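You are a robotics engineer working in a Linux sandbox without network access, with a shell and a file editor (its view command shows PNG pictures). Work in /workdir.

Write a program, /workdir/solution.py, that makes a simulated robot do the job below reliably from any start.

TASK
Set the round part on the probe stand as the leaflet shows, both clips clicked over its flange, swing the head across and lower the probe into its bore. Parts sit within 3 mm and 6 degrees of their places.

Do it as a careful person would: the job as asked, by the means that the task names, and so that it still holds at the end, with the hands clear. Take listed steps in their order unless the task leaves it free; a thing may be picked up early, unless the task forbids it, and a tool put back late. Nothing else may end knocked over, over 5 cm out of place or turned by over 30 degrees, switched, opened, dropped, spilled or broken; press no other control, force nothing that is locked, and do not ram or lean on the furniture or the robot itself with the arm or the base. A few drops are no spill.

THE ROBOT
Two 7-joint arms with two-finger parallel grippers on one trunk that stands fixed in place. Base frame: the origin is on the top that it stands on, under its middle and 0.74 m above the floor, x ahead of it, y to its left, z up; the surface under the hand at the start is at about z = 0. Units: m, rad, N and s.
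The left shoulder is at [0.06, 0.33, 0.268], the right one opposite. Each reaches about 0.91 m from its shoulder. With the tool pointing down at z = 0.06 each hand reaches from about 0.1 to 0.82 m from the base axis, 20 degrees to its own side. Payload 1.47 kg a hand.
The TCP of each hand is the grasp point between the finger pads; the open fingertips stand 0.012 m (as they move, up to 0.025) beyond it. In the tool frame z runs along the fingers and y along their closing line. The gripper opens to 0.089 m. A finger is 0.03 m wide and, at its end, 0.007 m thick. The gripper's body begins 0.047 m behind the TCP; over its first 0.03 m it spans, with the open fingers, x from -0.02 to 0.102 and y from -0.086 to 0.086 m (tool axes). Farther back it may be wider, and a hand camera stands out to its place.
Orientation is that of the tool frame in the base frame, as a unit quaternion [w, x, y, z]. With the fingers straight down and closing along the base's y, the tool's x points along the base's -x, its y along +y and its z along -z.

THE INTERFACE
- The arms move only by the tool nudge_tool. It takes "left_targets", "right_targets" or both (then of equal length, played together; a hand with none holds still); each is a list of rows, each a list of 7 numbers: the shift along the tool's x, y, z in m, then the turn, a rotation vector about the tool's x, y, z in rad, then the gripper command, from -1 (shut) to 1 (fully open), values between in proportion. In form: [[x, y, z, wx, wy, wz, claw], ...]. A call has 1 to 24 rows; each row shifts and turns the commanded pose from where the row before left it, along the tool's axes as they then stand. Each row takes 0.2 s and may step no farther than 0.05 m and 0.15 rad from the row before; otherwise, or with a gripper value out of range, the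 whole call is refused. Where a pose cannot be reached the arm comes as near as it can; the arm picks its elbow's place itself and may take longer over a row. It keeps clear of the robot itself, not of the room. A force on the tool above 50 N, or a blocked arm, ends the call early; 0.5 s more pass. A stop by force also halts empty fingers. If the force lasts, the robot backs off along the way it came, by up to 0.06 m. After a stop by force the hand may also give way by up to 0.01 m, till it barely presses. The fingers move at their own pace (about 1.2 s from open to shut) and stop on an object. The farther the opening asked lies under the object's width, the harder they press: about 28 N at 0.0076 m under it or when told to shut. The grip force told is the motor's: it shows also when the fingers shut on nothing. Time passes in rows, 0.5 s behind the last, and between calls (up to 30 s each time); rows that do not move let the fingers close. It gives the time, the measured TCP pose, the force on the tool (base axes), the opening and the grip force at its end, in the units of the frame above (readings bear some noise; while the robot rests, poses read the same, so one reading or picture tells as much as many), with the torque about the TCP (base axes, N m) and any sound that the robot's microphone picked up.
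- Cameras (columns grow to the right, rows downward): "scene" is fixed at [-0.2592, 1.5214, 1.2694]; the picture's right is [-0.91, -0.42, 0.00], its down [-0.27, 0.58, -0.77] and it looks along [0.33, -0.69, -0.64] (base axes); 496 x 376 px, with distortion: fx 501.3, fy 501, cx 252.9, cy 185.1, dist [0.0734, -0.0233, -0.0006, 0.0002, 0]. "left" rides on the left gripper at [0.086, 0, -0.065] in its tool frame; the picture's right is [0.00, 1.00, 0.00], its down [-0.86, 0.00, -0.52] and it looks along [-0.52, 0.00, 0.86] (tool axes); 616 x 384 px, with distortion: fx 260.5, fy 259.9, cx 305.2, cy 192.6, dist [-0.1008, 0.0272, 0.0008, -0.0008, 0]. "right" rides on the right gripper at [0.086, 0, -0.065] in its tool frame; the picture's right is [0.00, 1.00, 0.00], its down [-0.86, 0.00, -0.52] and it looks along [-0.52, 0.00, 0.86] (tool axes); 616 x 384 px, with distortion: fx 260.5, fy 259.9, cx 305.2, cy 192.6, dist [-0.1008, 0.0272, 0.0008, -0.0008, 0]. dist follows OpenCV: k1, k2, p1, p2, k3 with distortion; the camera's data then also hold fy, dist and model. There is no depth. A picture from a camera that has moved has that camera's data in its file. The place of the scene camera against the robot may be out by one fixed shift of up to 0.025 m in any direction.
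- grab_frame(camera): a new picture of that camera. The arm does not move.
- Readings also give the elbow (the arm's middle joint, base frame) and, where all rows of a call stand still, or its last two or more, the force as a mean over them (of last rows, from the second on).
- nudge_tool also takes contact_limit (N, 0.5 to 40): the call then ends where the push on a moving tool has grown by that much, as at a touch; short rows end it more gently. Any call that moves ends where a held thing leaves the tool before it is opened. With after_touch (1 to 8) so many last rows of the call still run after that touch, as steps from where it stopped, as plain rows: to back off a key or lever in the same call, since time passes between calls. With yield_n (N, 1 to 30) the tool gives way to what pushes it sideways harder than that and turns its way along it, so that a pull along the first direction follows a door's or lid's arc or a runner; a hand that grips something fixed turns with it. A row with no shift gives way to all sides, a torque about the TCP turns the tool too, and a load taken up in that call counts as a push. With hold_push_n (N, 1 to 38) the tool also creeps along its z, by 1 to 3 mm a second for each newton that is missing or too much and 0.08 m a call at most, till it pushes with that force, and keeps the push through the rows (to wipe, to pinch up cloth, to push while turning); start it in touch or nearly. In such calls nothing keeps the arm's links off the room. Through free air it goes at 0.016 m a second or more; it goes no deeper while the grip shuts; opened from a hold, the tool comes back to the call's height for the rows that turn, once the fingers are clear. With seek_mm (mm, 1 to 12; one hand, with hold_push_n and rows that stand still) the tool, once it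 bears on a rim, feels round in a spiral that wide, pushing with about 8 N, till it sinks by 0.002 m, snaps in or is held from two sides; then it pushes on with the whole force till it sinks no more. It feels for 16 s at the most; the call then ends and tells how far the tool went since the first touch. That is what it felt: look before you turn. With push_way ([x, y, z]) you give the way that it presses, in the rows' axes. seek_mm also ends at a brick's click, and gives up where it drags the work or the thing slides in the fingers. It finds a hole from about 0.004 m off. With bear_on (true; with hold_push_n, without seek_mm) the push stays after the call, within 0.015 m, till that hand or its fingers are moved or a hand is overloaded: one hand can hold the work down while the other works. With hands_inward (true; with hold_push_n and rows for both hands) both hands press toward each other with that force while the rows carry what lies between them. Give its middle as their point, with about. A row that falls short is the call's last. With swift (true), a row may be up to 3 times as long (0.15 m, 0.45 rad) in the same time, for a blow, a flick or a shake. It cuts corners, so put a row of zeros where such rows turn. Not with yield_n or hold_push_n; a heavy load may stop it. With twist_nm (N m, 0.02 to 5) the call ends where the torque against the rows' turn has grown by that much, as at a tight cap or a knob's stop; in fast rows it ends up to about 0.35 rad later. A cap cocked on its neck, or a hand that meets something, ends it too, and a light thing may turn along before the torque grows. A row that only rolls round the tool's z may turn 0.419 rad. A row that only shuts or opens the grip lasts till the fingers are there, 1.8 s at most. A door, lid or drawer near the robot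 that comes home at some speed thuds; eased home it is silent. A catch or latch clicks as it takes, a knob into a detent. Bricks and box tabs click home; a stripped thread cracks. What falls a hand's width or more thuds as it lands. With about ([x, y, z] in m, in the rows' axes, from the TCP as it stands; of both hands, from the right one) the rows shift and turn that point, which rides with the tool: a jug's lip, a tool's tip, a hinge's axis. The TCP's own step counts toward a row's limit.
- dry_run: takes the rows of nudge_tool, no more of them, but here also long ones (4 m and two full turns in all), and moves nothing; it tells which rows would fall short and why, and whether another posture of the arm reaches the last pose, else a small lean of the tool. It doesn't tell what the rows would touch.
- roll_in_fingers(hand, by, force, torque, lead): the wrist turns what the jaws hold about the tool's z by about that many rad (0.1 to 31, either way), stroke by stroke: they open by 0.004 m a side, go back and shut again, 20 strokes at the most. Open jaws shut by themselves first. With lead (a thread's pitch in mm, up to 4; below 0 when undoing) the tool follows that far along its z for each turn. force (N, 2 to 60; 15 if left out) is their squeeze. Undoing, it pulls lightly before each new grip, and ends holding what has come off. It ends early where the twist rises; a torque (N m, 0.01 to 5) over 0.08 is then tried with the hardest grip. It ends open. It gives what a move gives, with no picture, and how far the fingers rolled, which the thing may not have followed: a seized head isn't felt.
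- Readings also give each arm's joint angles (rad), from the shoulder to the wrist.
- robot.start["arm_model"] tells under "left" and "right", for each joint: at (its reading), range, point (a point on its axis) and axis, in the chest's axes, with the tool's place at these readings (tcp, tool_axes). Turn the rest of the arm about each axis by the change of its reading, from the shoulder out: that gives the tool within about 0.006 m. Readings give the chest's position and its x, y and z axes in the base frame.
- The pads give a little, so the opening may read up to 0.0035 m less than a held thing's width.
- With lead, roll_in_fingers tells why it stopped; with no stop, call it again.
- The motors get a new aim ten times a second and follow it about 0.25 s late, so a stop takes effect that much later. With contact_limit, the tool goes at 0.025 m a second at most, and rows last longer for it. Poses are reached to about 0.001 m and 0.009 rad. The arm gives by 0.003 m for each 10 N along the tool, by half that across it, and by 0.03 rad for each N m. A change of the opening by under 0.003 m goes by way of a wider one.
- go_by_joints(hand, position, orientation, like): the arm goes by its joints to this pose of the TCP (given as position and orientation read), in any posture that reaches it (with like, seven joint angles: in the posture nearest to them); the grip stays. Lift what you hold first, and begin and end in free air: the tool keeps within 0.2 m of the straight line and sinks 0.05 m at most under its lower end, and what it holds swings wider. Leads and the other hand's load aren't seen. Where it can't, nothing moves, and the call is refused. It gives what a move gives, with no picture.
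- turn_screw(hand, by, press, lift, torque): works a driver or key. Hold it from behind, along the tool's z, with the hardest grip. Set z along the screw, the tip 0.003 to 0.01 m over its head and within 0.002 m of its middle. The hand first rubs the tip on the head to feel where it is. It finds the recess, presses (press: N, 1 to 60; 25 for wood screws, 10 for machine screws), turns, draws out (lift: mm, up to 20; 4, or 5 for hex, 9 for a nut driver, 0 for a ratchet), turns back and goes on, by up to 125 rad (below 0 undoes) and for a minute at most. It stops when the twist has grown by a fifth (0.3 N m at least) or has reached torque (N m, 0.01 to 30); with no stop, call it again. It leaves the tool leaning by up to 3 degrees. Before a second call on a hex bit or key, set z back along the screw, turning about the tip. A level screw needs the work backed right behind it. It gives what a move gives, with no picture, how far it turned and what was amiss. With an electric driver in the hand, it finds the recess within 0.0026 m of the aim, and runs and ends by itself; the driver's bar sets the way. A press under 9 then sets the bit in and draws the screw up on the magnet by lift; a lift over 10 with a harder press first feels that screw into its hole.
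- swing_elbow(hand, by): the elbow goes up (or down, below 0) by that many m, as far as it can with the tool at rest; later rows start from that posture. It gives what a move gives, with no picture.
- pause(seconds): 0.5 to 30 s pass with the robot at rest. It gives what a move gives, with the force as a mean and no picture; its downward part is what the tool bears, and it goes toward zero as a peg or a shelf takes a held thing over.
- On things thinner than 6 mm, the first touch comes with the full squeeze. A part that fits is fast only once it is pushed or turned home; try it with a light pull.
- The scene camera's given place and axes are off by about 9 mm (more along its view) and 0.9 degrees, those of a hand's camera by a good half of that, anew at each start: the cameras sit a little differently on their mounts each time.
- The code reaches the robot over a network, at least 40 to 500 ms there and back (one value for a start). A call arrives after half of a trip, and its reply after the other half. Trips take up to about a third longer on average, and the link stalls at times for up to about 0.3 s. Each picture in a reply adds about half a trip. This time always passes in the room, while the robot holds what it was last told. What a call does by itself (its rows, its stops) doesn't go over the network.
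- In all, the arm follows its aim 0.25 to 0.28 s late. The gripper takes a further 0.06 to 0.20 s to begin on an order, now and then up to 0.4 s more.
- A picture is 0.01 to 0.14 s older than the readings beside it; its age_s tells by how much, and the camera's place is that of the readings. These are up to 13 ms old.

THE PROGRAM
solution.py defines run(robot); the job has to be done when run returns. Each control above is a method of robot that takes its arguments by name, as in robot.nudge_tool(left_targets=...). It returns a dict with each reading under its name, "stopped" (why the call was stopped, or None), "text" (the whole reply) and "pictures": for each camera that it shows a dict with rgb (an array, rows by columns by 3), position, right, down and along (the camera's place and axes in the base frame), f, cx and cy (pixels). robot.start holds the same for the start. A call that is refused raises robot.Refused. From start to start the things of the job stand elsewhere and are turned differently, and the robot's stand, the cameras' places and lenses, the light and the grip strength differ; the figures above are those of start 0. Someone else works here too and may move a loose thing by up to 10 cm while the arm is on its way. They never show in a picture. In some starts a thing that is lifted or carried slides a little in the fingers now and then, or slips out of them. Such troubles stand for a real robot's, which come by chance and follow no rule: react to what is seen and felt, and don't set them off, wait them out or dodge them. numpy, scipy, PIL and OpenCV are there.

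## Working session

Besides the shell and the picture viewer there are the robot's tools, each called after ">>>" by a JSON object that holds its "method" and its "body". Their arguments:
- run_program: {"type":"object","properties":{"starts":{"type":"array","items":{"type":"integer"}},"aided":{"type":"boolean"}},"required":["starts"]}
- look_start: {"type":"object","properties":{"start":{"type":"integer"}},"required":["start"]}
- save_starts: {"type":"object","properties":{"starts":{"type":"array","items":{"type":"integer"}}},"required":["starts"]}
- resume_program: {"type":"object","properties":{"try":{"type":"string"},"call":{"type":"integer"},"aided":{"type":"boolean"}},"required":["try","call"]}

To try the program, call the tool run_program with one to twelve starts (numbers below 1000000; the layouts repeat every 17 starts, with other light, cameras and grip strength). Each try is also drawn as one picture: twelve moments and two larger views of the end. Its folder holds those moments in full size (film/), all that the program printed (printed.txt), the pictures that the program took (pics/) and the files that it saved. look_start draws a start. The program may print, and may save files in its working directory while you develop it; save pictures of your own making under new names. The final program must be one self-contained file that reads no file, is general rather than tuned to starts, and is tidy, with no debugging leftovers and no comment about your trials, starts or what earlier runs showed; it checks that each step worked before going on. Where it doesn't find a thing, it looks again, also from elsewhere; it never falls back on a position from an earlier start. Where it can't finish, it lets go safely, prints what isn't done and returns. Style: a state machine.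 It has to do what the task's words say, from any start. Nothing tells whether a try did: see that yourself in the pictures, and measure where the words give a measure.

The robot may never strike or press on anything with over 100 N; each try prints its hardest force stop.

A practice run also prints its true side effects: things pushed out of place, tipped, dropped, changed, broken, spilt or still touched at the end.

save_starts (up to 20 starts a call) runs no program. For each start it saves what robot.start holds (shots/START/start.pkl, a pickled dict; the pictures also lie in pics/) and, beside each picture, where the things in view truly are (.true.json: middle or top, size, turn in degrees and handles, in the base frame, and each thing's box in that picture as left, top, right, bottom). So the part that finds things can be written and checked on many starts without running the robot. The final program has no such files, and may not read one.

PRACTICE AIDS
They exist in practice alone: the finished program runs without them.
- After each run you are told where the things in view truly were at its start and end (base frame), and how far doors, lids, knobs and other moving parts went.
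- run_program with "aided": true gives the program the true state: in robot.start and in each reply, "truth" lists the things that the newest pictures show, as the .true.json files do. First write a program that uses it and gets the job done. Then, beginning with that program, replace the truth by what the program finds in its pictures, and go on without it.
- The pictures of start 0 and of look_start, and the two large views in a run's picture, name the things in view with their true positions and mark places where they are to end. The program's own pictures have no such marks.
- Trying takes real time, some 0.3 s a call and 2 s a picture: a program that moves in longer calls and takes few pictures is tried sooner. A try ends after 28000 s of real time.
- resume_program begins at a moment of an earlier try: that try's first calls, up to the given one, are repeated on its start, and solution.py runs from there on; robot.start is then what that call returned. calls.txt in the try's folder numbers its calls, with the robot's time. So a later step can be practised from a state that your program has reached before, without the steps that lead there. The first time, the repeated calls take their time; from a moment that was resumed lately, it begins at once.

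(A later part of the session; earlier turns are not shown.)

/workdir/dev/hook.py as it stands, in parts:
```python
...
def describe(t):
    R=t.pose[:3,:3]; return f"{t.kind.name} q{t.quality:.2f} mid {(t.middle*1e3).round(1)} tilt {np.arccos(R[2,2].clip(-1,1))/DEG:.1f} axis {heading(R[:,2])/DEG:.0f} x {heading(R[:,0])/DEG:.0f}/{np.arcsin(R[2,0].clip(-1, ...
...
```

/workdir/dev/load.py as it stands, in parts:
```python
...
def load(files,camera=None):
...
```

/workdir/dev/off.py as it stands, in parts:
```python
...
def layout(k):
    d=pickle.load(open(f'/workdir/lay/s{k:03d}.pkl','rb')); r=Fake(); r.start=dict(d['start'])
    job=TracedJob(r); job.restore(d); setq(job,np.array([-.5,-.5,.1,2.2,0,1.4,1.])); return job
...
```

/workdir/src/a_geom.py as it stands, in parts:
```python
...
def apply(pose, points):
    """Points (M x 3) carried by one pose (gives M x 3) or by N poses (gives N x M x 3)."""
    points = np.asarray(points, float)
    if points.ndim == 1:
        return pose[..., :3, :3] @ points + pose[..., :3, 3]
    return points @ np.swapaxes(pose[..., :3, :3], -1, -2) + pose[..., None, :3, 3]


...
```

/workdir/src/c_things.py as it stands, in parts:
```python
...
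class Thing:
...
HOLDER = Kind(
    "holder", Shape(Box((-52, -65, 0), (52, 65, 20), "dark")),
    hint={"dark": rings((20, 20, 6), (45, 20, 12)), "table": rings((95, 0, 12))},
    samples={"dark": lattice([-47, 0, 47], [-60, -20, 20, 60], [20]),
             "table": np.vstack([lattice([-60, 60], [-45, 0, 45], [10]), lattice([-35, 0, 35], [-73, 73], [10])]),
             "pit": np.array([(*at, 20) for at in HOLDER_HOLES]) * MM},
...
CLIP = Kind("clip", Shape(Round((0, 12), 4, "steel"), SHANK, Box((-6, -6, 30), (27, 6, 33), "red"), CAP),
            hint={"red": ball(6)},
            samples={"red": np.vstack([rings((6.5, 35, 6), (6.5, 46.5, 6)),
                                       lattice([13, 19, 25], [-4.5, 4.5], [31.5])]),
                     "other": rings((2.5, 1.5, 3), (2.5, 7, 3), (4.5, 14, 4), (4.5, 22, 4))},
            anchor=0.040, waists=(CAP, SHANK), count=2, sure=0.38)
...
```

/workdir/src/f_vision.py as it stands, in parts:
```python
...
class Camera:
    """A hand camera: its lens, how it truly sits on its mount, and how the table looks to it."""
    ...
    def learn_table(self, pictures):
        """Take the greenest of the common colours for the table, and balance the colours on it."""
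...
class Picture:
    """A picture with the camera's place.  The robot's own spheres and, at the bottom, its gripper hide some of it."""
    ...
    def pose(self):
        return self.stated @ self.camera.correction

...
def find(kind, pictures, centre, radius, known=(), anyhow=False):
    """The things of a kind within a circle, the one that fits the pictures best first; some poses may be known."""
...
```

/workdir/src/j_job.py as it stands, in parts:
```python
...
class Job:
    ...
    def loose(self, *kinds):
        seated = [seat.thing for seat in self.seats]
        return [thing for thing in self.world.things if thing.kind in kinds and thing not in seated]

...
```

View /tmp/m144.png

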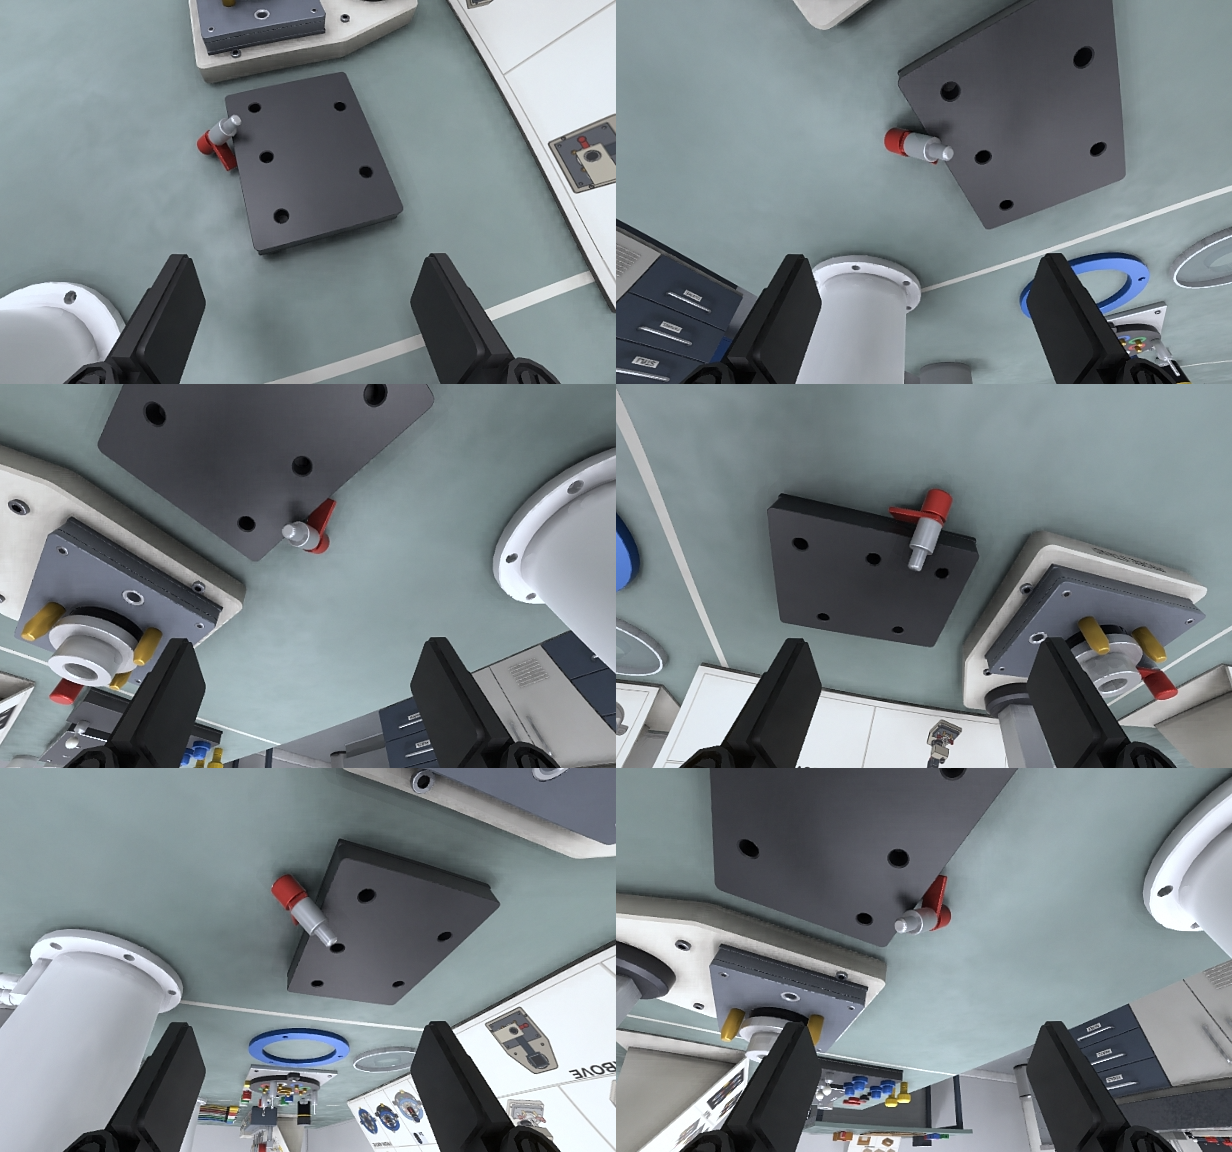

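View /tmp/m139.png

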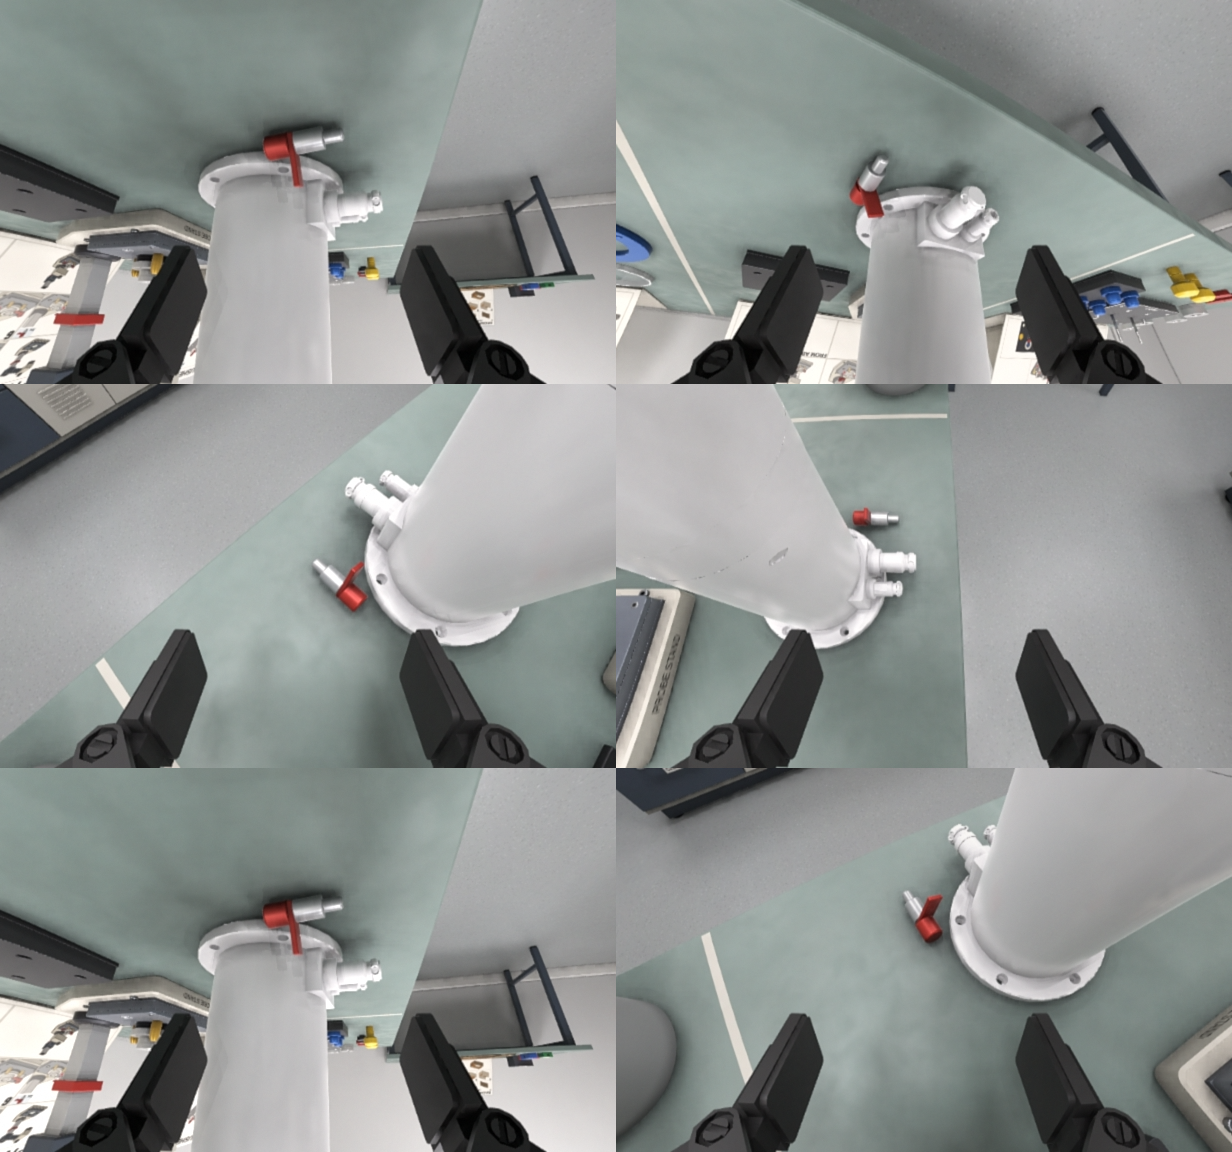

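```bash
cd /workdir; ls lay; cat dev/trace.py; cat runs/049_start144/pics/639_left.json; cat src/d_world.py; cat dev/fallen.py | head -60
```

```text
s000.pkl
s001.pkl
s002.pkl
s003.pkl
s004.pkl
s005.pkl
s006.pkl
s007.pkl
s008.pkl
s009.pkl
s011.pkl
s012.pkl
s013.pkl
s014.pkl
s015.pkl
s016.pkl

KINDS={k.name:k for k in (STAND,HEAD,HOLDER,GLASS,PART,PIN,CLIP)}
MMDEG=np.array([1e3]*3+[1/DEG]*3)
lean=lambda a: round(np.arccos(-a.grip[2,2].clip(-1,1))/DEG)
_see=Fitter.see_load
def _see_load(s,guess):
    out=_see(s,guess); m=shift(s.thing.kind.shape.middle); d=out@m; g=guess@m
    s.lookout.robot.note('load',((d[:3,3]-g[:3,3])*1e3).round(1),(g[:3,:3]@difference(g,d)[3:]/DEG).round(1)); return out
Fitter.see_load=_see_load
_wi=Fitter.work_in
def _work_in(s,seat,hi):
    h=lambda: round((s.held_pose[2,3]-seat.pose[2,3])*1e3,1); h0=h()
    try: _wi(s,seat,hi)
    finally: s.lookout.robot.note('height',h0,'->',h(),'lim',round(hi*1e3,1),'off',((s.arm.pose[:2,3]-s.access.grip[:2,3])*1e3).round(1))
Fitter.work_in=_work_in
_find_head=find_head
SEEN=[None]
def find_head(*a):
    SEEN[0]=_find_head(*a); return SEEN[0]
class TracedJob(Job):
    seen=property(lambda s:SEEN[0],lambda s,v:SEEN.__setitem__(0,v))
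    def as_seen_in(s,seat,pictures):
        s.seen=seen=Job.as_seen_in(s,seat,pictures)
        if s.now=='review': s.lookout.robot.note('review',seat.name,round(seen.quality,2),(difference(seat.nearest(seen.pose),seen.pose)*MMDEG).round(1))
        return seen
    def run(s,first=None):
        def wrap(state):
            def go():
                nxt=s.step(state); return nxt and wrap(nxt)
            return go
        first=first or s.get_ready; s.recover=(lambda f:lambda:wrap(f)())(s.recover); s.recover.__name__='recover'
        s.get_ready=wrap(first); Job.run(s)
    def step(s,state):
        r=s.lookout.robot; t0=time.process_time(); name=s.now=state.__name__
        if name in('choose','inspect','plan','swing','lower','check','review','search') and s.stand and not s.fitter.thing: s.save(name)
        r.note('STATE',name,'call',r.calls); s.seen=None
        try: nxt=state()
        except Setback as e: r.note('SETBACK',e); raise
        finally:
            if s.seen and name=='check': r.note('check',s.seat.name,round(s.seen.quality,2),(difference(s.seat.nearest(s.seen.pose),s.seen.pose)*MMDEG).round(1))
            elif s.seen and name!='review': r.note('head',round(s.seen.quality,2),(difference(s.head_pose(0),s.seen.pose)*MMDEG).round(1)[[5,2]],'now',(np.array(s.head_state())*[1/DEG,1e3]).round(1))
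            if time.process_time()-t0>15: r.note('cpu',round(time.process_time()-t0))
        if name in('find_stand','search'):
            r.note('cam',(difference(np.eye(4),s.lookout.camera.correction)*1e3).round(1),'stand',(s.stand.pose[:3,3]*1e3).round(1))
            for t in s.world.things[4:]:
                if name=='find_stand' or t in s.loose(s.seat.kind): r.note('   ',describe(t))
        if name in('inspect',): r.note('   ',describe(s.target))
        if name=='inspect_holder': r.note('   ',*map(describe,s.loose(HOLDER)))
        if name=='plan' and nxt==s.pick: t=s.transfer; r.note('plan',t.goal.name,(t.goal.pose[:2,3]*1e3).round(),round(t.cost,1),'lean',lean(t.pick),lean(t.put),'width',round(t.pick.width*1e3,1),'lift',(t.pick.lift*1e3).round(),'at',(inverse(t.pick.hold)[:3,3]*1e3).round(1))
        return nxt
    def save(s,name):
        c=s.lookout.camera; T=s.world.things; ix=lambda t:T.index(t) if t in T else None
        pickle.dump(dict(state=name,cam=(c.correction,c.gains,c.table_green),things=[(t.kind.name,t.pose,t.quality,t.troubles) for t in T[2:]],heights=s.world.clutter.heights.astype(np.float32),
            seats=[ix(x.thing) for x in s.seats],target=ix(s.target),joints=s.arm.joints,opening=s.arm.opening,start=s.start),open(f's{s.lookout.robot.calls:03d}.pkl','wb'))
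    def restore(s,d):
        c=s.lookout.camera; c.correction,c.gains,c.table_green=d['cam']; T=s.world.things
        T+=[Thing(KINDS[n],p,q,k) for n,p,q,k in d['things']]; s.world.clutter.heights=d['heights']; s.world.clutter.rebuild()
        s.stand,s.head=T[2:4]; s.seats=leaflet(s.stand.pose)
        for x,k in zip(s.seats,d['seats']): x.thing=T[k] if k else None
        s.target=T[d['target']] if d['target'] else None; s.seat=next((x for x in s.seats if not x.thing),None); s.arm.opening=d['opening']
        return getattr(s,d['state'])
def begin(robot,resume=None):
    d=None
    if isinstance(resume,list):
        resume=min(resume,key=lambda r:np.abs(pickle.load(open(f'/workdir/runs/{r[0]}/s{r[1]:03d}.pkl','rb'))['joints']-robot.start['left_joint angles']).max())
    if resume:
        d=pickle.load(open(f'/workdir/runs/{resume[0]}/s{resume[1]:03d}.pkl','rb'))
        robot.start={**d['start'],**{k:v for k,v in robot.start.items() if k!='pictures'}}
    p=Proxy(robot); job=TracedJob(p)
    job.start={k:v for k,v in robot.start.items() if k!='pictures'}; job.start['pictures']={'left':{**robot.start['pictures']['left'],'rgb':np.zeros(robot.start['pictures']['left']['rgb'].shape[:2]+(0,),np.uint8)}}
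    if d: p.calls=resume[1]
    return job,(job.restore(d) if d else None)
RESUME=None
def run(robot):
    t0=time.time(); job,state=begin(robot,RESUME); job.run(state); print('real',round(time.time()-t0),'cpu',round(time.process_time()),'seated',sum(x.thing is not None for x in job.seats))
_shove=Fitter.shove
def shove(s,t,a,m):
    s.lookout.robot.note('SHOVE',describe(t),'move',(m*1e3).round(),'lean',lean(a),'at',(a.grip[:3,3]*1e3).round()); _shove(s,t,a,m)
Fitter.shove=shove
{"position": [0.2639, 0.3714, 0.1393], "right": [-0.8656, -0.5009, -0.0015], "down": [-0.3074, 0.529, 0.791], "along": [-0.3953, 0.6851, -0.6118], "f": 260.5, "cx": 305.2, "cy": 192.6, "fy": 259.9, "dist": [-0.1008, 0.0272, 0.0008, -0.0008, 0], "model": "radial", "age_s": 0.052}

# ---------------------------------------------------------------- the known world

class Clutter:
    """Whatever else stands on the table, as heights over a grid; what has not been seen counts as full."""

    CELL, CORNER, CELLS = 0.006, np.array([-0.24, -0.3, 0.0]), (176, 236, 62)
    TALLEST = 0.276         # of the leaflets
    KIT_HEIGHT = 0.084      # of the parts and fixtures of other jobs
    STEEPEST = 2.2          # slope of a leaflet, which leans away from the robot

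    def __init__(self):
        self.ground = self.CORNER + self.CELL * np.moveaxis(np.indices(self.CELLS[:2] + (1,))[..., 0], 0, -1)
        self.heights = np.full(self.CELLS[:2], self.TALLEST)
        self.rebuild()

    def carve(self, picture):
        """Whatever lies on a line of sight to bare table is empty; lines that run nearly level do not end on it."""
        bare = (picture.colours["table"] > 0.5).astype(np.uint8)
        bare = cv2.dilate(cv2.erode(bare, np.ones((5, 5))), np.ones((3, 3)))
        ceiling = picture.eye[2] - 0.2 * length((self.ground - picture.eye)[..., :2])
        for z in np.concatenate([np.arange(0, 8), np.arange(8, self.TALLEST / self.CELL, 2)]) * self.CELL:
            higher = np.minimum(self.heights, ceiling) > z
            pixels = (picture.project(self.ground[higher] + z * UP) + 0.5).clip(0, picture.camera.size - 1).astype(int)
            self.heights[higher] = np.where(bare[pixels[:, 1], pixels[:, 0]], z, self.heights[higher])

    def make_room(self, thing):
        """A thing that is known by its shape is no clutter."""
        near = thing.distance((self.ground + 5 * MM * UP).reshape(-1, 3)) < 0.016
        self.heights[near.reshape(self.heights.shape)] = 0

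    def leaflet_faces(self, heights):
        """Heights that cover the leaflets.  Each rises from its foot, whatever shows under its overhanging ends."""
        tall = ndimage.binary_opening((heights > 2 * self.KIT_HEIGHT) & (self.ground[..., 0] > 0.25), np.ones((9, 9)))
        foot = ndimage.binary_dilation(tall, np.ones((1, 3)), 25, mask=heights > 0)
        foot = ndimage.binary_dilation(foot, np.ones((3, 3)), 8, mask=heights > 0)
        faces = np.zeros_like(heights)
        for behind in range(36):
            faces[behind:][foot[:len(foot) - behind]] = self.STEEPEST * (behind + 2) * self.CELL
        return ndimage.maximum_filter1d(faces, 5).clip(0, self.TALLEST)

    def rebuild(self):
        """Work out the distances anew.  Low, narrow strips are tape; narrow slits come from green in drawings."""
        heights = np.where(self.heights > 0.015, self.heights, ndimage.grey_opening(self.heights, (3, 3)))
        heights = ndimage.grey_closing(heights, (5, 5))
        heights = np.maximum(np.minimum(heights, self.KIT_HEIGHT), self.leaflet_faces(heights))
        free = np.arange(self.CELLS[2]) * self.CELL >= heights[..., None] - MM
        self.field = (ndimage.distance_transform_edt(free) * self.CELL - 3 * MM).astype(np.float32)

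    def distance(self, points):
        return ndimage.map_coordinates(self.field, ((points - self.CORNER) / self.CELL).T, order=1, mode="nearest")


class World:
    """The table, the things whose places are known, and the clutter."""

    FAR_SIDE, RIGHT_SIDE = 0.72, -0.24      # beyond these are the wall and the other arm

    def __init__(self, base):
        self.things = [Thing(Kind("mast", MAST), np.eye(4)), Thing(Kind("pedestal", PEDESTAL), base)]
        self.clutter = Clutter()
        self.snags = []     # tool poses at which something went wrong

    def update_clutter(self, pictures):
        for picture in pictures:
            self.clutter.carve(picture)
        for thing in self.things:
            if thing.is_sure:
                self.clutter.make_room(thing)
        self.clutter.rebuild()

    def altered(self, without=(), added=()):
        """The same world with some things taken out or put in."""
        other = copy.copy(self)
        other.things = [thing for thing in self.things if thing not in without] + list(added)
        return other

    def distance(self, points, horizon=0.09):
        """Distance of points (... x 3) from everything that stands on the table."""
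        flat = points.reshape(-1, 3)
        sides = np.minimum(self.FAR_SIDE - flat[:, 0], flat[:, 1] - self.RIGHT_SIDE)
        out = np.minimum(self.clutter.distance(flat), sides)
        middles = np.array([thing.middle for thing in self.things])
        for thing, gap in zip(self.things, length(middles - middles.clip(*extent(flat)))):
            if gap < thing.kind.shape.reach + horizon:
                out = np.minimum(out, thing.distance(flat, horizon))
        return out.reshape(points.shape[:-1])

    def snag_costs(self, poses):
        """What it costs to bring the tool to poses like those at which something went wrong."""
        return sum(1.5 * ramp(np.abs(poses - snag)[..., :3, :3].max((-1, -2)), 0.7, 0)
                   * (length((poses - snag)[..., :3, 3]) < 0.04) for snag in self.snags)

    def room_round(self, centres, radii):
        """The least room round each set of spheres (... x M)."""
        return (self.distance(centres, radii.max() + 0.03) - radii).min(-1)

    def clearance(self, poses, body):
        """The least room round a body of spheres at each of some poses."""
        return self.room_round(apply(poses, body[:, :3]), body[:, 3])
exec(open('/workdir/dev/off.py').read())
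import os
def lying(kind,rng):
    if kind is PIN: T=turn(1,np.pi/2)@turn(2,rng.uniform(0,6.28))
    elif kind is CLIP: T=turn(1,87.5*DEG)@turn(2,rng.choice([-1,1])*86*DEG)
    else: T=np.eye(4)
    T=turn(2,rng.uniform(0,6.28))@T@shift(-kind.shape.middle); return shift(0,0,-apply(T,kind.shape.vertices)[:,2].min())@T
def sample(n):
    rng=np.random.default_rng(n); job=layout(LAYOUTS[n%len(LAYOUTS)]); kind=[PIN,PIN,CLIP,CLIP,PIN,CLIP,GLASS,PART][n%8]
    things=job.loose(kind)
    if not things: return None
    i={GLASS:0,PIN:3,PART:4,CLIP:6}[kind]
    for s in job.seats[:i]:
        L=job.loose(s.kind)
        if L: s.thing=L[0]; L[0].pose=s.pose
    job.seat=job.seats[i]; t=job.target=job.loose(kind)[0]; w=job.world.altered([t]); a,b=t.middle*[1,1,0],job.seat.pose[:3,3]*[1,1,0]
    solid=lambda T: w.distance(apply(T,kind.shape.vertices)*[1,1,0]+0.007*UP).min()
    for _ in range(500):
        T=shift(a+(b-a)*rng.uniform(0,1)+rng.normal(size=3)*[.04,.04,0])@lying(kind,rng)
        if solid(T)>0 and w.distance((apply(T,kind.shape.middle))[None])[0]>0: break
    if kind is PIN and rng.uniform()<0.7:
        d=np.cross(UP,T[:3,2])*rng.choice([-1,1])
        for _ in range(int(rng.uniform(0,120))):
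            if solid(shift(d*MM)@T)>0.2*MM: T=shift(d*MM)@T; continue
            m=apply(T,kind.shape.middle); O=[shift(m+d*0.5*MM)@turn(2,s*2*DEG)@shift(-m)@T for s in(1,-1)]; O=max(O,key=solid)
            if solid(O)<0.2*MM: break
            T=O
    t.pose=T; return job,t,solid(T)
def plan(job):
    for ang in (0,40):
        tr=job.transfer_by(job.pilot_with(ang*DEG))
        if tr or length((job.target.middle-apply(job.head.pose,KNOB.at))[:2])>0.14: return tr
if __name__=='__main__':
    for n in (range(int(sys.argv[1]),int(sys.argv[2]),2) if sys.argv[1]!='l' else map(int,sys.argv[2:])):
        s=sample(n)
        if not s: continue
        job,t,gap=s
        if gap>14*MM and length(t.middle[:2]-[.06,.33])>0.15: print(n,t.kind.name[:4],'open',flush=True); continue
        t0=time.process_time(); tr=plan(job); rel=(t.middle-job.stand.pose[:3,3])[:2]*1e3
        near=sorted([(o.distance(apply(t.pose,t.kind.shape.vertices)).min(),o.kind.name) for o in job.world.things if o is not t])[:2]
        print(n,t.kind.name[:4],f'{tr.cost:.1f} w{tr.pick.width*1e3:.0f}' if tr else 'NONE',(t.middle[:2]*1e3).round(),'rel',rel.round(),f'axis {heading(t.pose[:3,2])/DEG:.0f} gap {gap*1e3:.0f}',[(round(d*1e3),k) for d,k in near],f'{time.process_time()-t0:.0f}s',flush=True)
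```

```bash
cd /workdir; cat src/e_motion.py; cat src/b_arm.py
```

```text
# ---------------------------------------------------------------- moving

class Arm:
    """One arm as the interface offers it."""

    def __init__(self, robot, side):
        self.robot, self.side, self.reply = robot, side, robot.start
        self.kinematics = Kinematics(robot.start["arm_model"][side], robot.start["chest position"])
        self.aim, self.opening = self.pose, FULL_GAP
        self.last_sound = None      # a clip snaps as it takes and pops as it lets go

    def receive(self, reply):
        self.reply = reply
        for sound in re.findall(r"\b(snap|pop)\b", "".join(re.findall("heard:.*", reply["text"]))):
            self.last_sound = sound

    def reading(self, name):
        return np.array(self.reply[f"{self.side}_{name}"])

    @property
    def pose(self):
        pose = shift(self.reading("position"))
        pose[:3, :3] = Rotation.from_quat(np.roll(self.reading("orientation"), -1)).as_matrix()
        return pose

    @property
    def joints(self):
        return self.reading("joint angles")

    @property
    def gap(self):
        return float(self.reading("finger_gap"))

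    def jump(self, joints):
        """Go to a posture by the joints; tells whether the controller took the move."""
        pose = self.kinematics.frames(joints)[0, 6]
        try:
            self.receive(self.robot.go_by_joints(
                hand=self.side, position=pose[:3, 3].tolist(), like=joints.tolist(),
                orientation=np.roll(Rotation.from_matrix(pose[:3, :3]).as_quat(), 1).tolist()))
        except self.robot.Refused:
            return False
        self.aim = pose
        if self.reply["stopped"]:
            self.aim = self.pose
            raise Setback(f"the arm stopped on its way ({self.reply['stopped']})")
        return True

    def nudge(self, steps, **options):
        """Play up to 24 rows; tells whether they ran to their end."""
        claw = min(2 * self.opening / FULL_GAP - 1, 1.0)
        rows = [[*map(float, step), float(claw)] for step in steps]
        try:
            self.receive(self.robot.nudge_tool(**{f"{self.side}_targets": rows}, **options))
        except self.robot.Refused as refusal:
            raise Setback(f"the arm would not move ({refusal})") from None
        for step in steps:
            self.aim = self.aim @ motion(step)
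        miss = difference(self.aim, self.pose)
        ended_early = (self.reply["stopped"] or "out of reach" in self.reply["text"]
                       or length(miss[:3]) > 8 * MM or length(miss[3:]) > 0.06)
        if ended_early or options.keys() - {"contact_limit"}:
            self.aim = self.pose
        return not ended_early

    def follow(self, poses, **options):
        """Go through some poses, one a row; tells whether the last was reached."""
        steps = list(map(difference, [self.aim, *poses], poses))
        return all(self.nudge(steps[k:k + 24], **options) for k in range(0, len(steps), 24))

    def slide(self, pose, pace=0.015, **options):
        """Go straight to a pose by at most pace a row, slowing down toward it; tells whether it was reached."""
        whole = difference(self.aim, pose)
        count = int(2 * max(length(whole[:3]) / pace, length(whole[3:]) / min(6 * pace, 0.14))) + 2
        return self.follow(self.aim @ motion(whole * (1 - np.linspace(1, 0, count + 1)[1:, None] ** 2)), **options)

    def press(self, force, **options):
        """Push straight down until the force is there."""
        self.nudge(np.zeros((8, 6)), hold_push_n=force, push_way=(-self.aim[2, :3]).tolist(), **options)

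    def grip(self, opening):
        if opening != self.opening:
            self.opening = opening
            self.nudge(np.zeros((1, 6)))


class Pilot:
    """Takes the arm through the known world without touching anything."""

    def __init__(self, arm, world):
        self.arm, self.kinematics, self.world = arm, arm.kinematics, world
        self.random = np.random.default_rng(0)

    def link_rooms(self, frames, hand):
        """The links' room in the world, and the robot's room to itself (2 x N)."""
        centres, radii = self.kinematics.link_spheres(frames)
        centres, radii = centres[:, self.kinematics.owner > 1], radii[self.kinematics.owner > 1]
        return (np.minimum(self.world.room_round(centres, radii), (centres[..., 2] - radii).min(1)),
                self.kinematics.self_room(frames, hand))

    def rooms(self, joints, hand):
        """The hand's room among the things and over the table, and the links' two rooms (N x 4)."""
        frames = self.kinematics.frames(joints)
        return np.stack([self.world.clearance(frames[:, 6], hand), lowest(frames[:, 6], hand),
                         *self.link_rooms(frames, hand)], 1)

    def is_natural(self, joints):
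        """Postures with the elbow up and not far back: only these does the controller take as they are given."""
        return ((np.abs(joints[:, 2]) < 1.7) & (joints[:, 1] > -0.9) & (joints[:, 1] < 1.2)
                & (self.kinematics.slack(joints) > 0.04))

    def postures(self, pose, hand):
        """The postures that reach a pose with the links clear, and how awkward each is."""
        joints = self.kinematics.postures(pose)
        joints = joints[self.is_natural(joints)]
        if len(joints) == 0:
            return joints, np.zeros(0)
        frames = self.kinematics.frames(joints)
        in_world, own = self.link_rooms(frames, hand)
        room = np.minimum(in_world - 0.012, 5 * own)
        tight = 0.004 / (np.clip(room, 0, 0.04) + 0.004) + 1.5 * ramp(own, 0.012, 0)
        strained = 0.08 / np.minimum(self.kinematics.slack(joints), 0.5) + 0.1 * joints[:, 2] ** 2
        wrist = 0.04 / (np.minimum(np.abs(joints[:, 5]), 0.5) + 0.02) + 3.5 * ramp(np.abs(joints[:, 4]), 1.3, 2.2)
        cost = 2 * (0.415 - frames[:, 2, 2, 3]) + tight + strained + wrist
        return joints[room > 0], cost[room > 0]

    def posture(self, poses, hand):
        """The best posture at the first pose from which the arm can slide through the others: (cost, joints) or None.

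        A posture near the present one is preferred, the more so with a load.
        """
        onward = totals = None
        for pose in poses[::-1]:
            joints, costs = self.postures(pose, hand)
            if len(joints) == 0:
                return None
            costs = costs / len(poses)
            if onward is not None:
                change = np.abs(joints[:, None] - onward).max(2)
                costs += (totals + np.where(change < 0.6, change / len(poses), np.inf)).min(1)
            onward, totals = joints, costs
        totals += (0.02 if self.arm.opening else 0.08) * np.square(onward - self.arm.joints).sum(1)
        return (totals.min(), onward[totals.argmin()]) if np.isfinite(totals.min()) else None

    def take_leg(self, stop):
        """Go to a posture by the joints or, where that is refused, by rows; tells whether the leg was short enough."""
        turns = self.arm.joints - stop
        if max(abs(self.arm.joints[1]), abs(stop[1])) < 0.15:       # the first and third axes are then as one
            turns[[0, 2]] = turns[0] + turns[2]
        change = np.abs(turns).max()
        if change > 1.1:
            return False
        poses = self.kinematics.frames(np.linspace(self.arm.joints, stop, 25))[:, 6]
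        tool = poses[:, :3, 3]
        strays = length(tool - np.linspace(tool[0], tool[-1], 25)).max() > 0.14
        if not strays and tool[:, 2].min() > min(tool[0, 2], tool[-1, 2]) - 0.03 and self.arm.jump(stop):
            return True
        if change > 0.5:
            return False
        if not self.arm.follow(poses[2::2], contact_limit=10):
            raise NoWay("the arm is held up on its route")
        return True

    def travel(self, goal, hand):
        """Go to a posture leg by leg, each checked again from where the arm truly is."""
        for _ in range(4):
            if self.take_route(Route(self, goal, hand)):
                return
        raise NoWay("the arm does not keep to its route")

    def take_route(self, route):
        """Tells whether the arm has come to the route's end."""
        for _ in range(45):
            stop = route.stops[0]
            if not self.take_leg(stop):
                route.stops.insert(0, (self.arm.joints + stop) / 2)
                continue
            route.stops.pop(0)
            if not route.stops:
                return True
            if np.abs(self.arm.joints - stop).max() > 0.04 and not route.goes_on_from(self.arm.joints, stop):
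                break
        return False


class Route:
    """Stops from the arm's posture to a goal: a tree of clear legs grows from each end until the two meet.

    The four kinds of room (see Pilot.rooms) each have a berth.  Near an end that is tighter, less will do.
    """

    BERTHS, WIDENING = np.array([0.016, 0.047, 0.028, 0.003]), np.array([0.08, 0.25, 0.08, 0.02])
    LEVERS, STEP = np.array([0.6, 0.6, 0.5, 0.5, 0.3, 0.3, 0.15]), 0.012

    def __init__(self, pilot, goal, hand):
        self.pilot, self.hand, self.ends = pilot, hand, np.array([pilot.arm.joints, goal])
        self.least, self.haste = pilot.rooms(self.ends, hand) - MM, 1.0
        self.nodes, self.parents, self.sides = self.ends, np.array([-1, -1]), np.array([0, 1])
        path = self.ends if self.are_open(self.ends[:1], self.ends[1:])[0] else self.search()
        path = self.shortened(self.shortened(path[::-1])[::-1])
        self.stops = list((path if pilot.arm.opening else self.tightened(path))[1:])

    def span(self, starts, ends):
        return length((starts - ends) * self.LEVERS)

    def tool_points(self, joints):
        return self.pilot.kinematics.frames(joints.reshape(-1, 7))[:, 6, :3, 3].reshape(joints.shape[:-1] + (3,))

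    def effort(self, starts, ends):
        """How long legs are, the more so where they run high."""
        tool = self.tool_points(np.linspace(starts, ends, 5))
        steps = length(np.diff(tool, axis=0)) + self.span(starts, ends) / 8
        return (steps * (1 + 5 * (tool[1:, ..., 2] + tool[:-1, ..., 2]))).sum(0)

    def is_clear(self, joints):
        away = self.haste * self.span(joints[:, None], self.ends)[..., None]
        need = np.maximum(self.least + self.WIDENING * away, np.minimum(self.least + 0.4 * away, 0)).min(1)
        return (self.pilot.rooms(joints, self.hand) > np.minimum(need, self.BERTHS)).all(1)

    def advance(self, starts, targets):
        """How far each straight leg stays clear."""
        reached, going = starts.copy(), np.arange(len(starts))
        while len(going):
            here, there = reached[going, None], targets[going, None]
            shares = np.minimum(np.arange(1, 9) * self.STEP / (self.span(here, there) + 1e-9), 1)
            joints = here + shares[..., None] * (there - here)
            count = self.is_clear(joints.reshape(-1, 7)).reshape(-1, 8).cumprod(1).sum(1)
            reached[going[count > 0]] = joints[count > 0, count[count > 0] - 1]
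            going = going[(count == 8) & (shares[:, -1] < 1)]
        return reached

    def are_open(self, starts, targets):
        return self.span(self.advance(starts, targets), targets) < 1e-6

    def goes_on_from(self, joints, stop):
        """Whether the next leg is about as clear from where the arm has come to as from the stop it was sent to."""
        count = int(self.span(stop, self.stops[0]) / self.STEP) + 2
        planned, actual = (self.pilot.rooms(np.linspace(start, self.stops[0], count), self.hand)
                           for start in (stop, joints))
        return (actual > np.minimum(planned, self.BERTHS) - 3 * MM).all()

    def ways_out(self, joints):
        """Postures like this one with the tool drawn back, upward or both."""
        pose, found = self.pilot.kinematics.frames(joints)[0, 6], [joints]
        for back, up in ((0.05, 0), (0.1, 0), (0, 0.06), (0.06, 0.06), (0, 0.15), (0.1, 0.12), (0, 0.28), (0.1, 0.22)):
            options = self.pilot.kinematics.postures(shift(0, 0, up) @ pose @ shift(0, 0, -back))
            if len(options):
                found.append(options[np.square(options - joints).sum(1).argmin()])
        return np.array(found)

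    def samples(self, side, spread):
        """Postures round one tree, some of them toward the other."""
        random, own, other = self.pilot.random, self.nodes[self.sides == side], self.nodes[self.sides != side]
        along = random.uniform(-1, 0.7, (80, 1)).clip(0)
        joints = random.choice(own, 80) * (1 - along) + random.choice(other, 80) * along
        return joints + random.normal(size=joints.shape) * random.uniform(0.1, 1, along.shape) * spread

    def grow(self, side, targets):
        """Extend one tree toward the targets; gives the node that comes nearest to each."""
        own = np.flatnonzero(self.sides == side)
        nearest = own[self.span(targets[:, None], self.nodes[own]).argmin(1)]
        reached = self.advance(self.nodes[nearest], targets)
        moved = self.span(reached, self.nodes[nearest]) > 0
        self.parents = np.concatenate([self.parents, nearest[moved]])
        self.sides = np.concatenate([self.sides, np.full(moved.sum(), side)])
        nearest[moved] = len(self.nodes) + np.arange(moved.sum())
        self.nodes = np.vstack([self.nodes, reached[moved]])
        return nearest

    def branch(self, node):
        """The postures from a node's root to it."""
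        return [] if node < 0 else self.branch(self.parents[node]) + [self.nodes[node]]

    def search(self):
        """Low ways are tried first, the more patiently with a load: the ceiling rises as the search goes on."""
        floor = max(self.tool_points(self.ends)[:, 2].max() + 0.02, 0.16)
        rise = 0.03 if self.pilot.arm.opening else 0.004
        for k in range(160):
            side, self.haste = k % 2, np.interp(k, (40, 100), (1, 0.25))
            ceiling = min(floor + rise * k, 0.55)
            targets = self.ways_out(self.ends[side]) if k % 10 < 2 else self.samples(side, min(0.2 + 0.03 * k, 0.9))
            targets = targets[self.pilot.is_natural(targets) & (self.tool_points(targets)[:, 2] < ceiling)]
            tips = self.grow(side, np.vstack([self.ends[side], targets[:24]]))
            paths = [np.array(self.branch(a)[:-1] + self.branch(b)[::-1])
                     for a, b in zip(tips, self.grow(1 - side, self.nodes[tips]))
                     if self.span(self.nodes[a], self.nodes[b]) < 1e-6]
            if paths:
                return min(paths, key=lambda path: self.effort(path[:-1], path[1:]).sum())[::1 - 2 * side]
        raise NoWay("no clear way for the arm")

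    def shortened(self, path):
        """The path with each leg led as far along it as is clear."""
        points = np.vstack([np.linspace(a, b, 4)[:-1] for a, b in zip(path, path[1:])] + [path[-1:]])
        kept = [0]
        while kept[-1] < len(points) - 1:
            later = points[kept[-1] + 1:]
            is_open = self.are_open(np.tile(points[kept[-1]], (len(later), 1)), later)
            kept.append(kept[-1] + 1 + np.flatnonzero(is_open).max(initial=0))
        return points[kept]

    def tightened(self, path):
        """The path with its stops moved about until it is short and low, as is fit for carrying a thing."""
        legs = [np.linspace(a, b, int(np.abs(a - b).max()) + 2)[:-1] for a, b in zip(path, path[1:])]
        path = np.vstack([*legs, path[-1:]])
        for spread, k in itertools.product(np.geomspace(0.25, 0.06, 8), range(1, len(path) - 1)):
            pull = self.pilot.random.uniform(-0.5, 1, (120, 1)).clip(0) * ((path[k - 1] + path[k + 1]) / 2 - path[k])
            stops = np.vstack([path[k], path[k] + pull + self.pilot.random.normal(size=(120, 7)) * spread])
            before, after = (np.tile(path[k + step], (len(stops), 1)) for step in (-1, 1))
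            gains = self.effort(before, stops) + self.effort(stops, after)
            gains = (gains[0] - gains) * self.pilot.is_natural(stops)
            good = np.argsort(-gains)[:(gains > 0.01).sum()]
            good = good[self.is_clear(stops[good])][:6] if len(good) else good
            good = good[self.are_open(stops[good], before[good]) & self.are_open(stops[good], after[good])]
            if len(good):
                path[k] = stops[good[0]]
        return path


# ---------------------------------------------------------------- the robot's build

FULL_GAP, PAD_HALF_WIDTH = 0.0888, 0.015
UPPER_ARM, FOREARM, WRIST = (0.0525, 0, 0.293), (-0.0775, 0, 0.3425), (-0.076, 0, 0.247)
HAND_BODY = spheres(((14, -42, -57), (14, 42, -57), 14, 5), ((-14, -42, -57), (-14, 42, -57), 14, 5),
                    ((0, -24, -85), (0, 24, -85), 32, 3), ((0, -16, -120), (0, 16, -120), 36, 2),
                    ((-45, 0, -90), (-45, 0, -106), 20, 2), ((92, 0, -78), (92, 0, -78), 23, 1),
                    ((70, 0, -100), (50, 0, -113), 12, 2))
LINKS = {1: spheres(((0, 10, 0), (0, -75, 0), 47, 3), ((0, -80, 50), (0, -75, 105), 42, 2),
                    ((0, -35, 120), (0, 0, 125), 45, 2), ((0, 0, 165), (0, 0, 200), 45, 2)),
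         2: spheres(((-35, -12, -60), (0, -35, 0), 45, 3)),
         3: spheres(((0, 10, 0), (0, 80, 0), 43, 3), ((-25, 75, 35), (-70, 65, 100), 40, 3),
                    ((-77, 20, 120), (-77, 0, 185), 40, 3)),
         4: spheres(((0, 10, -135), (0, 60, -85), 35, 3), ((0, 65, -45), (0, 65, 0), 34, 2)),
         5: spheres(((0, 25, 0), (0, -40, 0), 37, 3), ((-38, -20, 0), (-38, -20, 35), 36, 2),
                    ((-76, 0, -3), (-76, 0, 95), 40, 4))}
PEDESTAL = Shape(Round((0, 12), 64), Round((12, 270), (46, 52)), Box((-85, -25, 10), (-40, 25, 50)))
GUARD, GUARD_RADIUS = spheres(((17, 0, 55), (17, 0, 55), 70, 1), ((8, 0, 137), (8, 0, 137), 63, 1)), 0.066
MAST = Shape(Round((0, 110), 52), Box((-145, -35, 85), (85, 35, 125)), Box((-70, -20, 120), (20, 20, 330)),
             Box((-120, -20, 330), (-30, 20, 540)), Box((-180, -20, 540), (-80, 20, 800)))


def fingertip(gap):
    """How far the fingertips stand beyond the TCP: the fingers swing on parallel links."""
    return np.sqrt(0.055 ** 2 - (gap / 2 - 0.0089) ** 2) - 0.030


def finger_spheres(gap, fine=False):
    """Both fingers with their knuckles; the fine model follows the pads to about a millimetre."""
    y, z = gap / 2 / MM, fingertip(gap) / MM
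    chains = [((-7, y + 11, z - 43), (7, y + 11, z - 43), 10, 2),
              ((0, y + 26, z - 58), (0, 50 + 0.62 * y, z - 72), 13, 2)]
    if fine:
        chains += [((-12, y + 3.5, z - back), (12, y + 3.5, z - back), 3.5, 7) for back in (3.5, 8, 13, 19, 26, 33)]
        chains += [((-14, y + out, z - 1), (14, y + out, z - 1), 1, 7) for out in (1, 6)]
        chains += [((x, y + 9, z - 9), (x, y + 9, z - 30), 4, 4) for x in (-5, 5)]
    else:
        chains += [((x, y + 5, z - 7), (x, y + 5, z - 27), 9, 3) for x in (-8, 8)]
    one = spheres(*chains)
    return np.vstack([one, one * [1, -1, 1, 1]])


def hand_spheres(gap):
    return np.vstack([HAND_BODY, finger_spheres(gap)])


class Kinematics:
    """One arm: seven joints that turn in turn about z and y when it stands straight up."""

    def __init__(self, model, chest):
        self.shoulder = np.array(model["point"][0]) + chest
        self.sense = np.where(np.arange(7) % 2, 1, np.sign(model["axis"][0][2]))
        self.low, self.high = np.array(model["range"]).T
        self.base = shift(self.shoulder * [1, 1, 0])
        self.owner = np.concatenate([np.full(len(s), joint) for joint, s in LINKS.items()])

    def frames(self, joints):
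        """The frames of the first six links and of the tool (N x 7 x 4 x 4)."""
        joints = np.atleast_2d(joints) * self.sense
        offsets = {0: self.shoulder, 2: UPPER_ARM, 4: FOREARM, 6: WRIST}
        frame, out = np.eye(4), []
        for j in range(7):
            step = turn(1 if j % 2 else 2, joints[:, j] + (np.pi if j == 6 else 0))
            if j == 2:
                frame = frame @ step @ shift(offsets[j])
            else:
                frame = frame @ shift(offsets[j]) @ step if j in offsets else frame @ step
            out.append(frame)
        return np.stack(out, 1)

    def postures(self, pose, last=np.linspace(-2.9, 2.9, 88)):
        """The postures that reach a tool pose, for a row of angles of the last joint."""
        hand = pose @ turn(2, np.pi - last * self.sense[6])
        to_wrist = apply(hand, -np.array(WRIST)) - self.shoulder
        hand, hinge = hand[:, :3, :3], hand[:, :3, 1]
        upper, fore = length(UPPER_ARM), length(FOREARM)
        straight = np.arctan2(UPPER_ARM[0], UPPER_ARM[2]) - np.arctan2(FOREARM[0], FOREARM[2])
        found = []
        with np.errstate(invalid="ignore"):
            elbow = straight + np.arccos((length(to_wrist) ** 2 - upper ** 2 - fore ** 2) / (2 * upper * fore))
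            unbend = turn(1, -elbow)[:, :3, :3]
            local = unbend @ UPPER_ARM + FOREARM
            flat = to_wrist - (to_wrist * hinge).sum(1, keepdims=True) * hinge
            span = length(flat)[:, None]
            cosine = local[:, 2:] / span
            for side in (1, -1):
                z = (cosine * flat + side * np.sqrt(1 - cosine ** 2) * np.cross(hinge, flat)) / span
                x = (to_wrist - local[:, 2:] * z) / local[:, :1]
                forearm = np.stack([x, np.cross(z, x), z], 2)
                arm, wrist = forearm @ unbend, forearm.transpose(0, 2, 1) @ hand
                for way in (1, -1):
                    found.append(np.stack([
                        heading(way * arm[:, :, 2]), way * np.arccos(np.clip(arm[:, 2, 2], -1, 1)),
                        np.arctan2(way * arm[:, 2, 1], -way * arm[:, 2, 0]), elbow,
                        np.arctan2(-wrist[:, 0, 1], wrist[:, 1, 1]), np.arctan2(-wrist[:, 2, 0], wrist[:, 2, 2]),
                        last * self.sense[6]], 1) * self.sense)
            found = np.concatenate(found)
            return found[self.slack(found) > 0.02]

    def slack(self, joints):
        """How far the joints are from the nearest end of their ranges."""
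        return np.minimum(joints - self.low, self.high - joints).min(-1)

    def link_spheres(self, frames):
        """Centres (N x M x 3) and radii of the spheres that fill the links."""
        centres = np.concatenate([apply(frames[:, joint], s[:, :3]) for joint, s in LINKS.items()], 1)
        return centres, np.concatenate([s[:, 3] for s in LINKS.values()])

    def pedestal_room(self, centres, radii):
        return (PEDESTAL.pieces[1].distance(centres - self.base[:3, 3]) - radii).min(-1)

    def hand_room(self, poses, hand):
        """Room to spare between the hand and the zone round the pedestal that the controller keeps it out of."""
        centres = apply(poses, hand[:, :3]) - self.base[:3, 3]
        bulges = length(centres[..., None, :] - GUARD[:, :3]) - GUARD[:, 3]
        return (np.minimum(bulges.min(-1), length(centres[..., :2]) - GUARD_RADIUS) - hand[:, 3]).min(-1)

    def self_room(self, frames, hand):
        """Room to spare between the outer end of the arm and its own pedestal and upper links."""
        centres, radii = self.link_spheres(frames)
        wrist = self.owner >= 4
        room = np.minimum(self.hand_room(frames[:, 6], hand),
                          self.pedestal_room(centres[:, wrist], radii[wrist] + 0.028))
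        centres = np.concatenate([centres, apply(frames[:, 6], hand[:, :3])], 1)
        radii = np.concatenate([radii, hand[:, 3]])
        owner = np.concatenate([self.owner, np.full(len(hand), 6)])
        for first, second in ((owner <= 2, owner >= 4), (owner == 3, owner == 6)):
            a, b = centres[:, first], centres[:, second]
            square = (a * a).sum(-1)[:, :, None] + (b * b).sum(-1)[:, None] - 2 * a @ b.transpose(0, 2, 1)
            room = np.minimum(room, (np.sqrt(square) - radii[first, None] - radii[second]).min((1, 2)) - 0.03)
        return room
```

```bash
cd /workdir; export OMP_NUM_THREADS=1; grep -n "class Picture" -A32 src/f_vision.py; grep -n "^def find(" -A32 src/f_vision.py; cat > dev/case.py <<'E'
exec(open('/workdir/dev/off.py').read())
import json
def clean(run,names,job):
    out=[]
    for n in names:
        d=json.load(open(f'/workdir/runs/{run}/pics/{n}_left.json')); d['rgb']=cv2.imread(f'/workdir/runs/{run}/pics/{n}_left.png')[:,:,::-1].copy()
        if not out: cam=Camera(d)
        out.append(Picture(cam,d,np.array([[9,9,9,0.001]])))
    return out
def seated(job):
    for s in job.seats[:6]:
        L=job.loose(s.kind)
        if L: s.thing=L[0]; L[0].pose=s.pose
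        else: s.thing=Thing(s.kind,s.pose); job.world.things.append(s.thing)
    job.seat=job.seats[6]; job.target=job.loose(CLIP)[0]; return job.target
if __name__=='__main__':
    for run,k,names,c in (('049_start144',8,(615,618,623,626,630,636,639),(.212,.459,0)),('049_start139',3,(868,881,886,891,898,903),(.01,.262,0))):
        job=layout(k); P=clean(run,names,job); P[0].camera.learn_table(P); P=[Picture(P[0].camera,{**json.load(open(f'/workdir/runs/{run}/pics/{n}_left.json')),'rgb':cv2.imread(f'/workdir/runs/{run}/pics/{n}_left.png')[:,:,::-1].copy()},np.array([[9,9,9,0.001]])) for n in names]
        F=find(CLIP,P,np.array(c),0.07,[]); print(run,[describe(t) for t in F]); print(job.stand.pose[:3,3],[describe(t) for t in job.loose(HOLDER)])
        print(apply(F[0].pose,CLIP.shape.vertices)[:,2].min())
        pickle.dump(F[0].pose,open(f'/tmp/{run}.pkl','wb'))
E
python dev/case.py
```

```text
44:class Picture:
45-    """A picture with the camera's place.  The robot's own spheres and, at the bottom, its gripper hide some of it."""
46-
47-    def __init__(self, camera, data, blockers):
48-        self.camera, self.rgb = camera, data["rgb"].astype(np.float32)
49-        self.stated = shift(data["position"])
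50-        self.stated[:3, :3] = Rotation.from_matrix([data["right"], data["down"], data["along"]]).inv().as_matrix()
51-        centres = apply(inverse(self.pose), blockers[:, :3])
52-        tangents = np.sqrt(np.maximum(np.square(centres).sum(1) - np.square(blockers[:, 3] + 2 * MM), 1e-6))
53-        self.open = ~(camera.rays @ centres.T > tangents).any(2)
54-        self.open[0] = self.open[-10:] = self.open[:, [0, -1]] = False
55-
56-    @property
57-    def pose(self):
58-        return self.stated @ self.camera.correction
59-
60-    @property
61-    def eye(self):
62-        return self.pose[:3, 3]
63-
64-    def project(self, points):
65-        return self.camera.project(apply(inverse(self.pose), points))
66-
67-    def shows(self, pixels):
68-        column, row = np.moveaxis((pixels.clip(0, self.camera.size - 1) / 4).astype(int), -1, 0)
69-        return self.open[row, column]
70-
71-    @cached_property
72-    def channels(self):
73-        """Brightness (1 on the table), greenness (0 on grey things, 1 on the table), warmth and redness."""
74-        rgb = cv2.GaussianBlur(self.rgb, (0, 0), 0.6) * self.camera.gains
75-        red, green, blue = np.moveaxis(rgb, -1, 0)
76-        bright = (red + green + blue) / 3 + 3
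328:def find(kind, pictures, centre, radius, known=(), anyhow=False):
329-    """The things of a kind within a circle, the one that fits the pictures best first; some poses may be known."""
330-    roughs = itertools.islice(likely_poses(kind, pictures, centre, radius, anyhow), 3 * kind.count + 3 + 8 * anyhow)
331-    poses = [*known, *(pose for rough in roughs for pose in guesses(kind, rough, pictures, anyhow))]
332-    if anyhow:
333-        poses += [fit(kind, pose, pictures, (8, 5)) for pose in poses]
334-    things = []
335-    for thing in sorted((rated(kind, pose, pictures) for pose in poses), key=lambda t: -t.quality):
336-        if thing.quality > 0.25 and not any(thing.overlaps(other) for other in things):
337-            things.append(thing)
338-    return things
339-
340-
341-def find_head(column, pictures):
342-    """The head as it stands on the column: swung by some angle and let down by some way."""
343-    poses = (column @ turn(2, np.arange(-4, 97, 2) * DEG)[:, None] @ shift(np.arange(0, -56, -5)[:, None] * MM * UP))
344-    poses = poses.reshape(-1, 4, 4)
345-    play = np.diag([0, 0, 6 * MM, 0, 0, 3 * DEG])
346-    pose = fit(HEAD, poses[likeness(HEAD.samples, poses, pictures).mean(0).argmax()], pictures, (10, 6, 3, 2), play)
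347-    return Thing(HEAD, pose, np.mean([picture.support(HEAD, pose, within=2.5) for picture in pictures]))
049_start144 ['clip q0.52 mid [210.9 459.2  18.3] tilt 135.2 axis 167 x -73/-27']
[0.264 0.618 0.   ] ['holder q0.78 mid [268.9 440.   10. ] tilt 0.0 axis 0 x -0/0']
-6.938893903907228e-18
049_start139 ['clip q0.55 mid [  8.  261.   16.8] tilt 89.9 axis 1 x 91/68']
[0.263 0.418 0.   ] ['holder q0.74 mid [268.3 240.5  10. ] tilt 0.0 axis 0 x -0/0']
-1.734723475976807e-18
```

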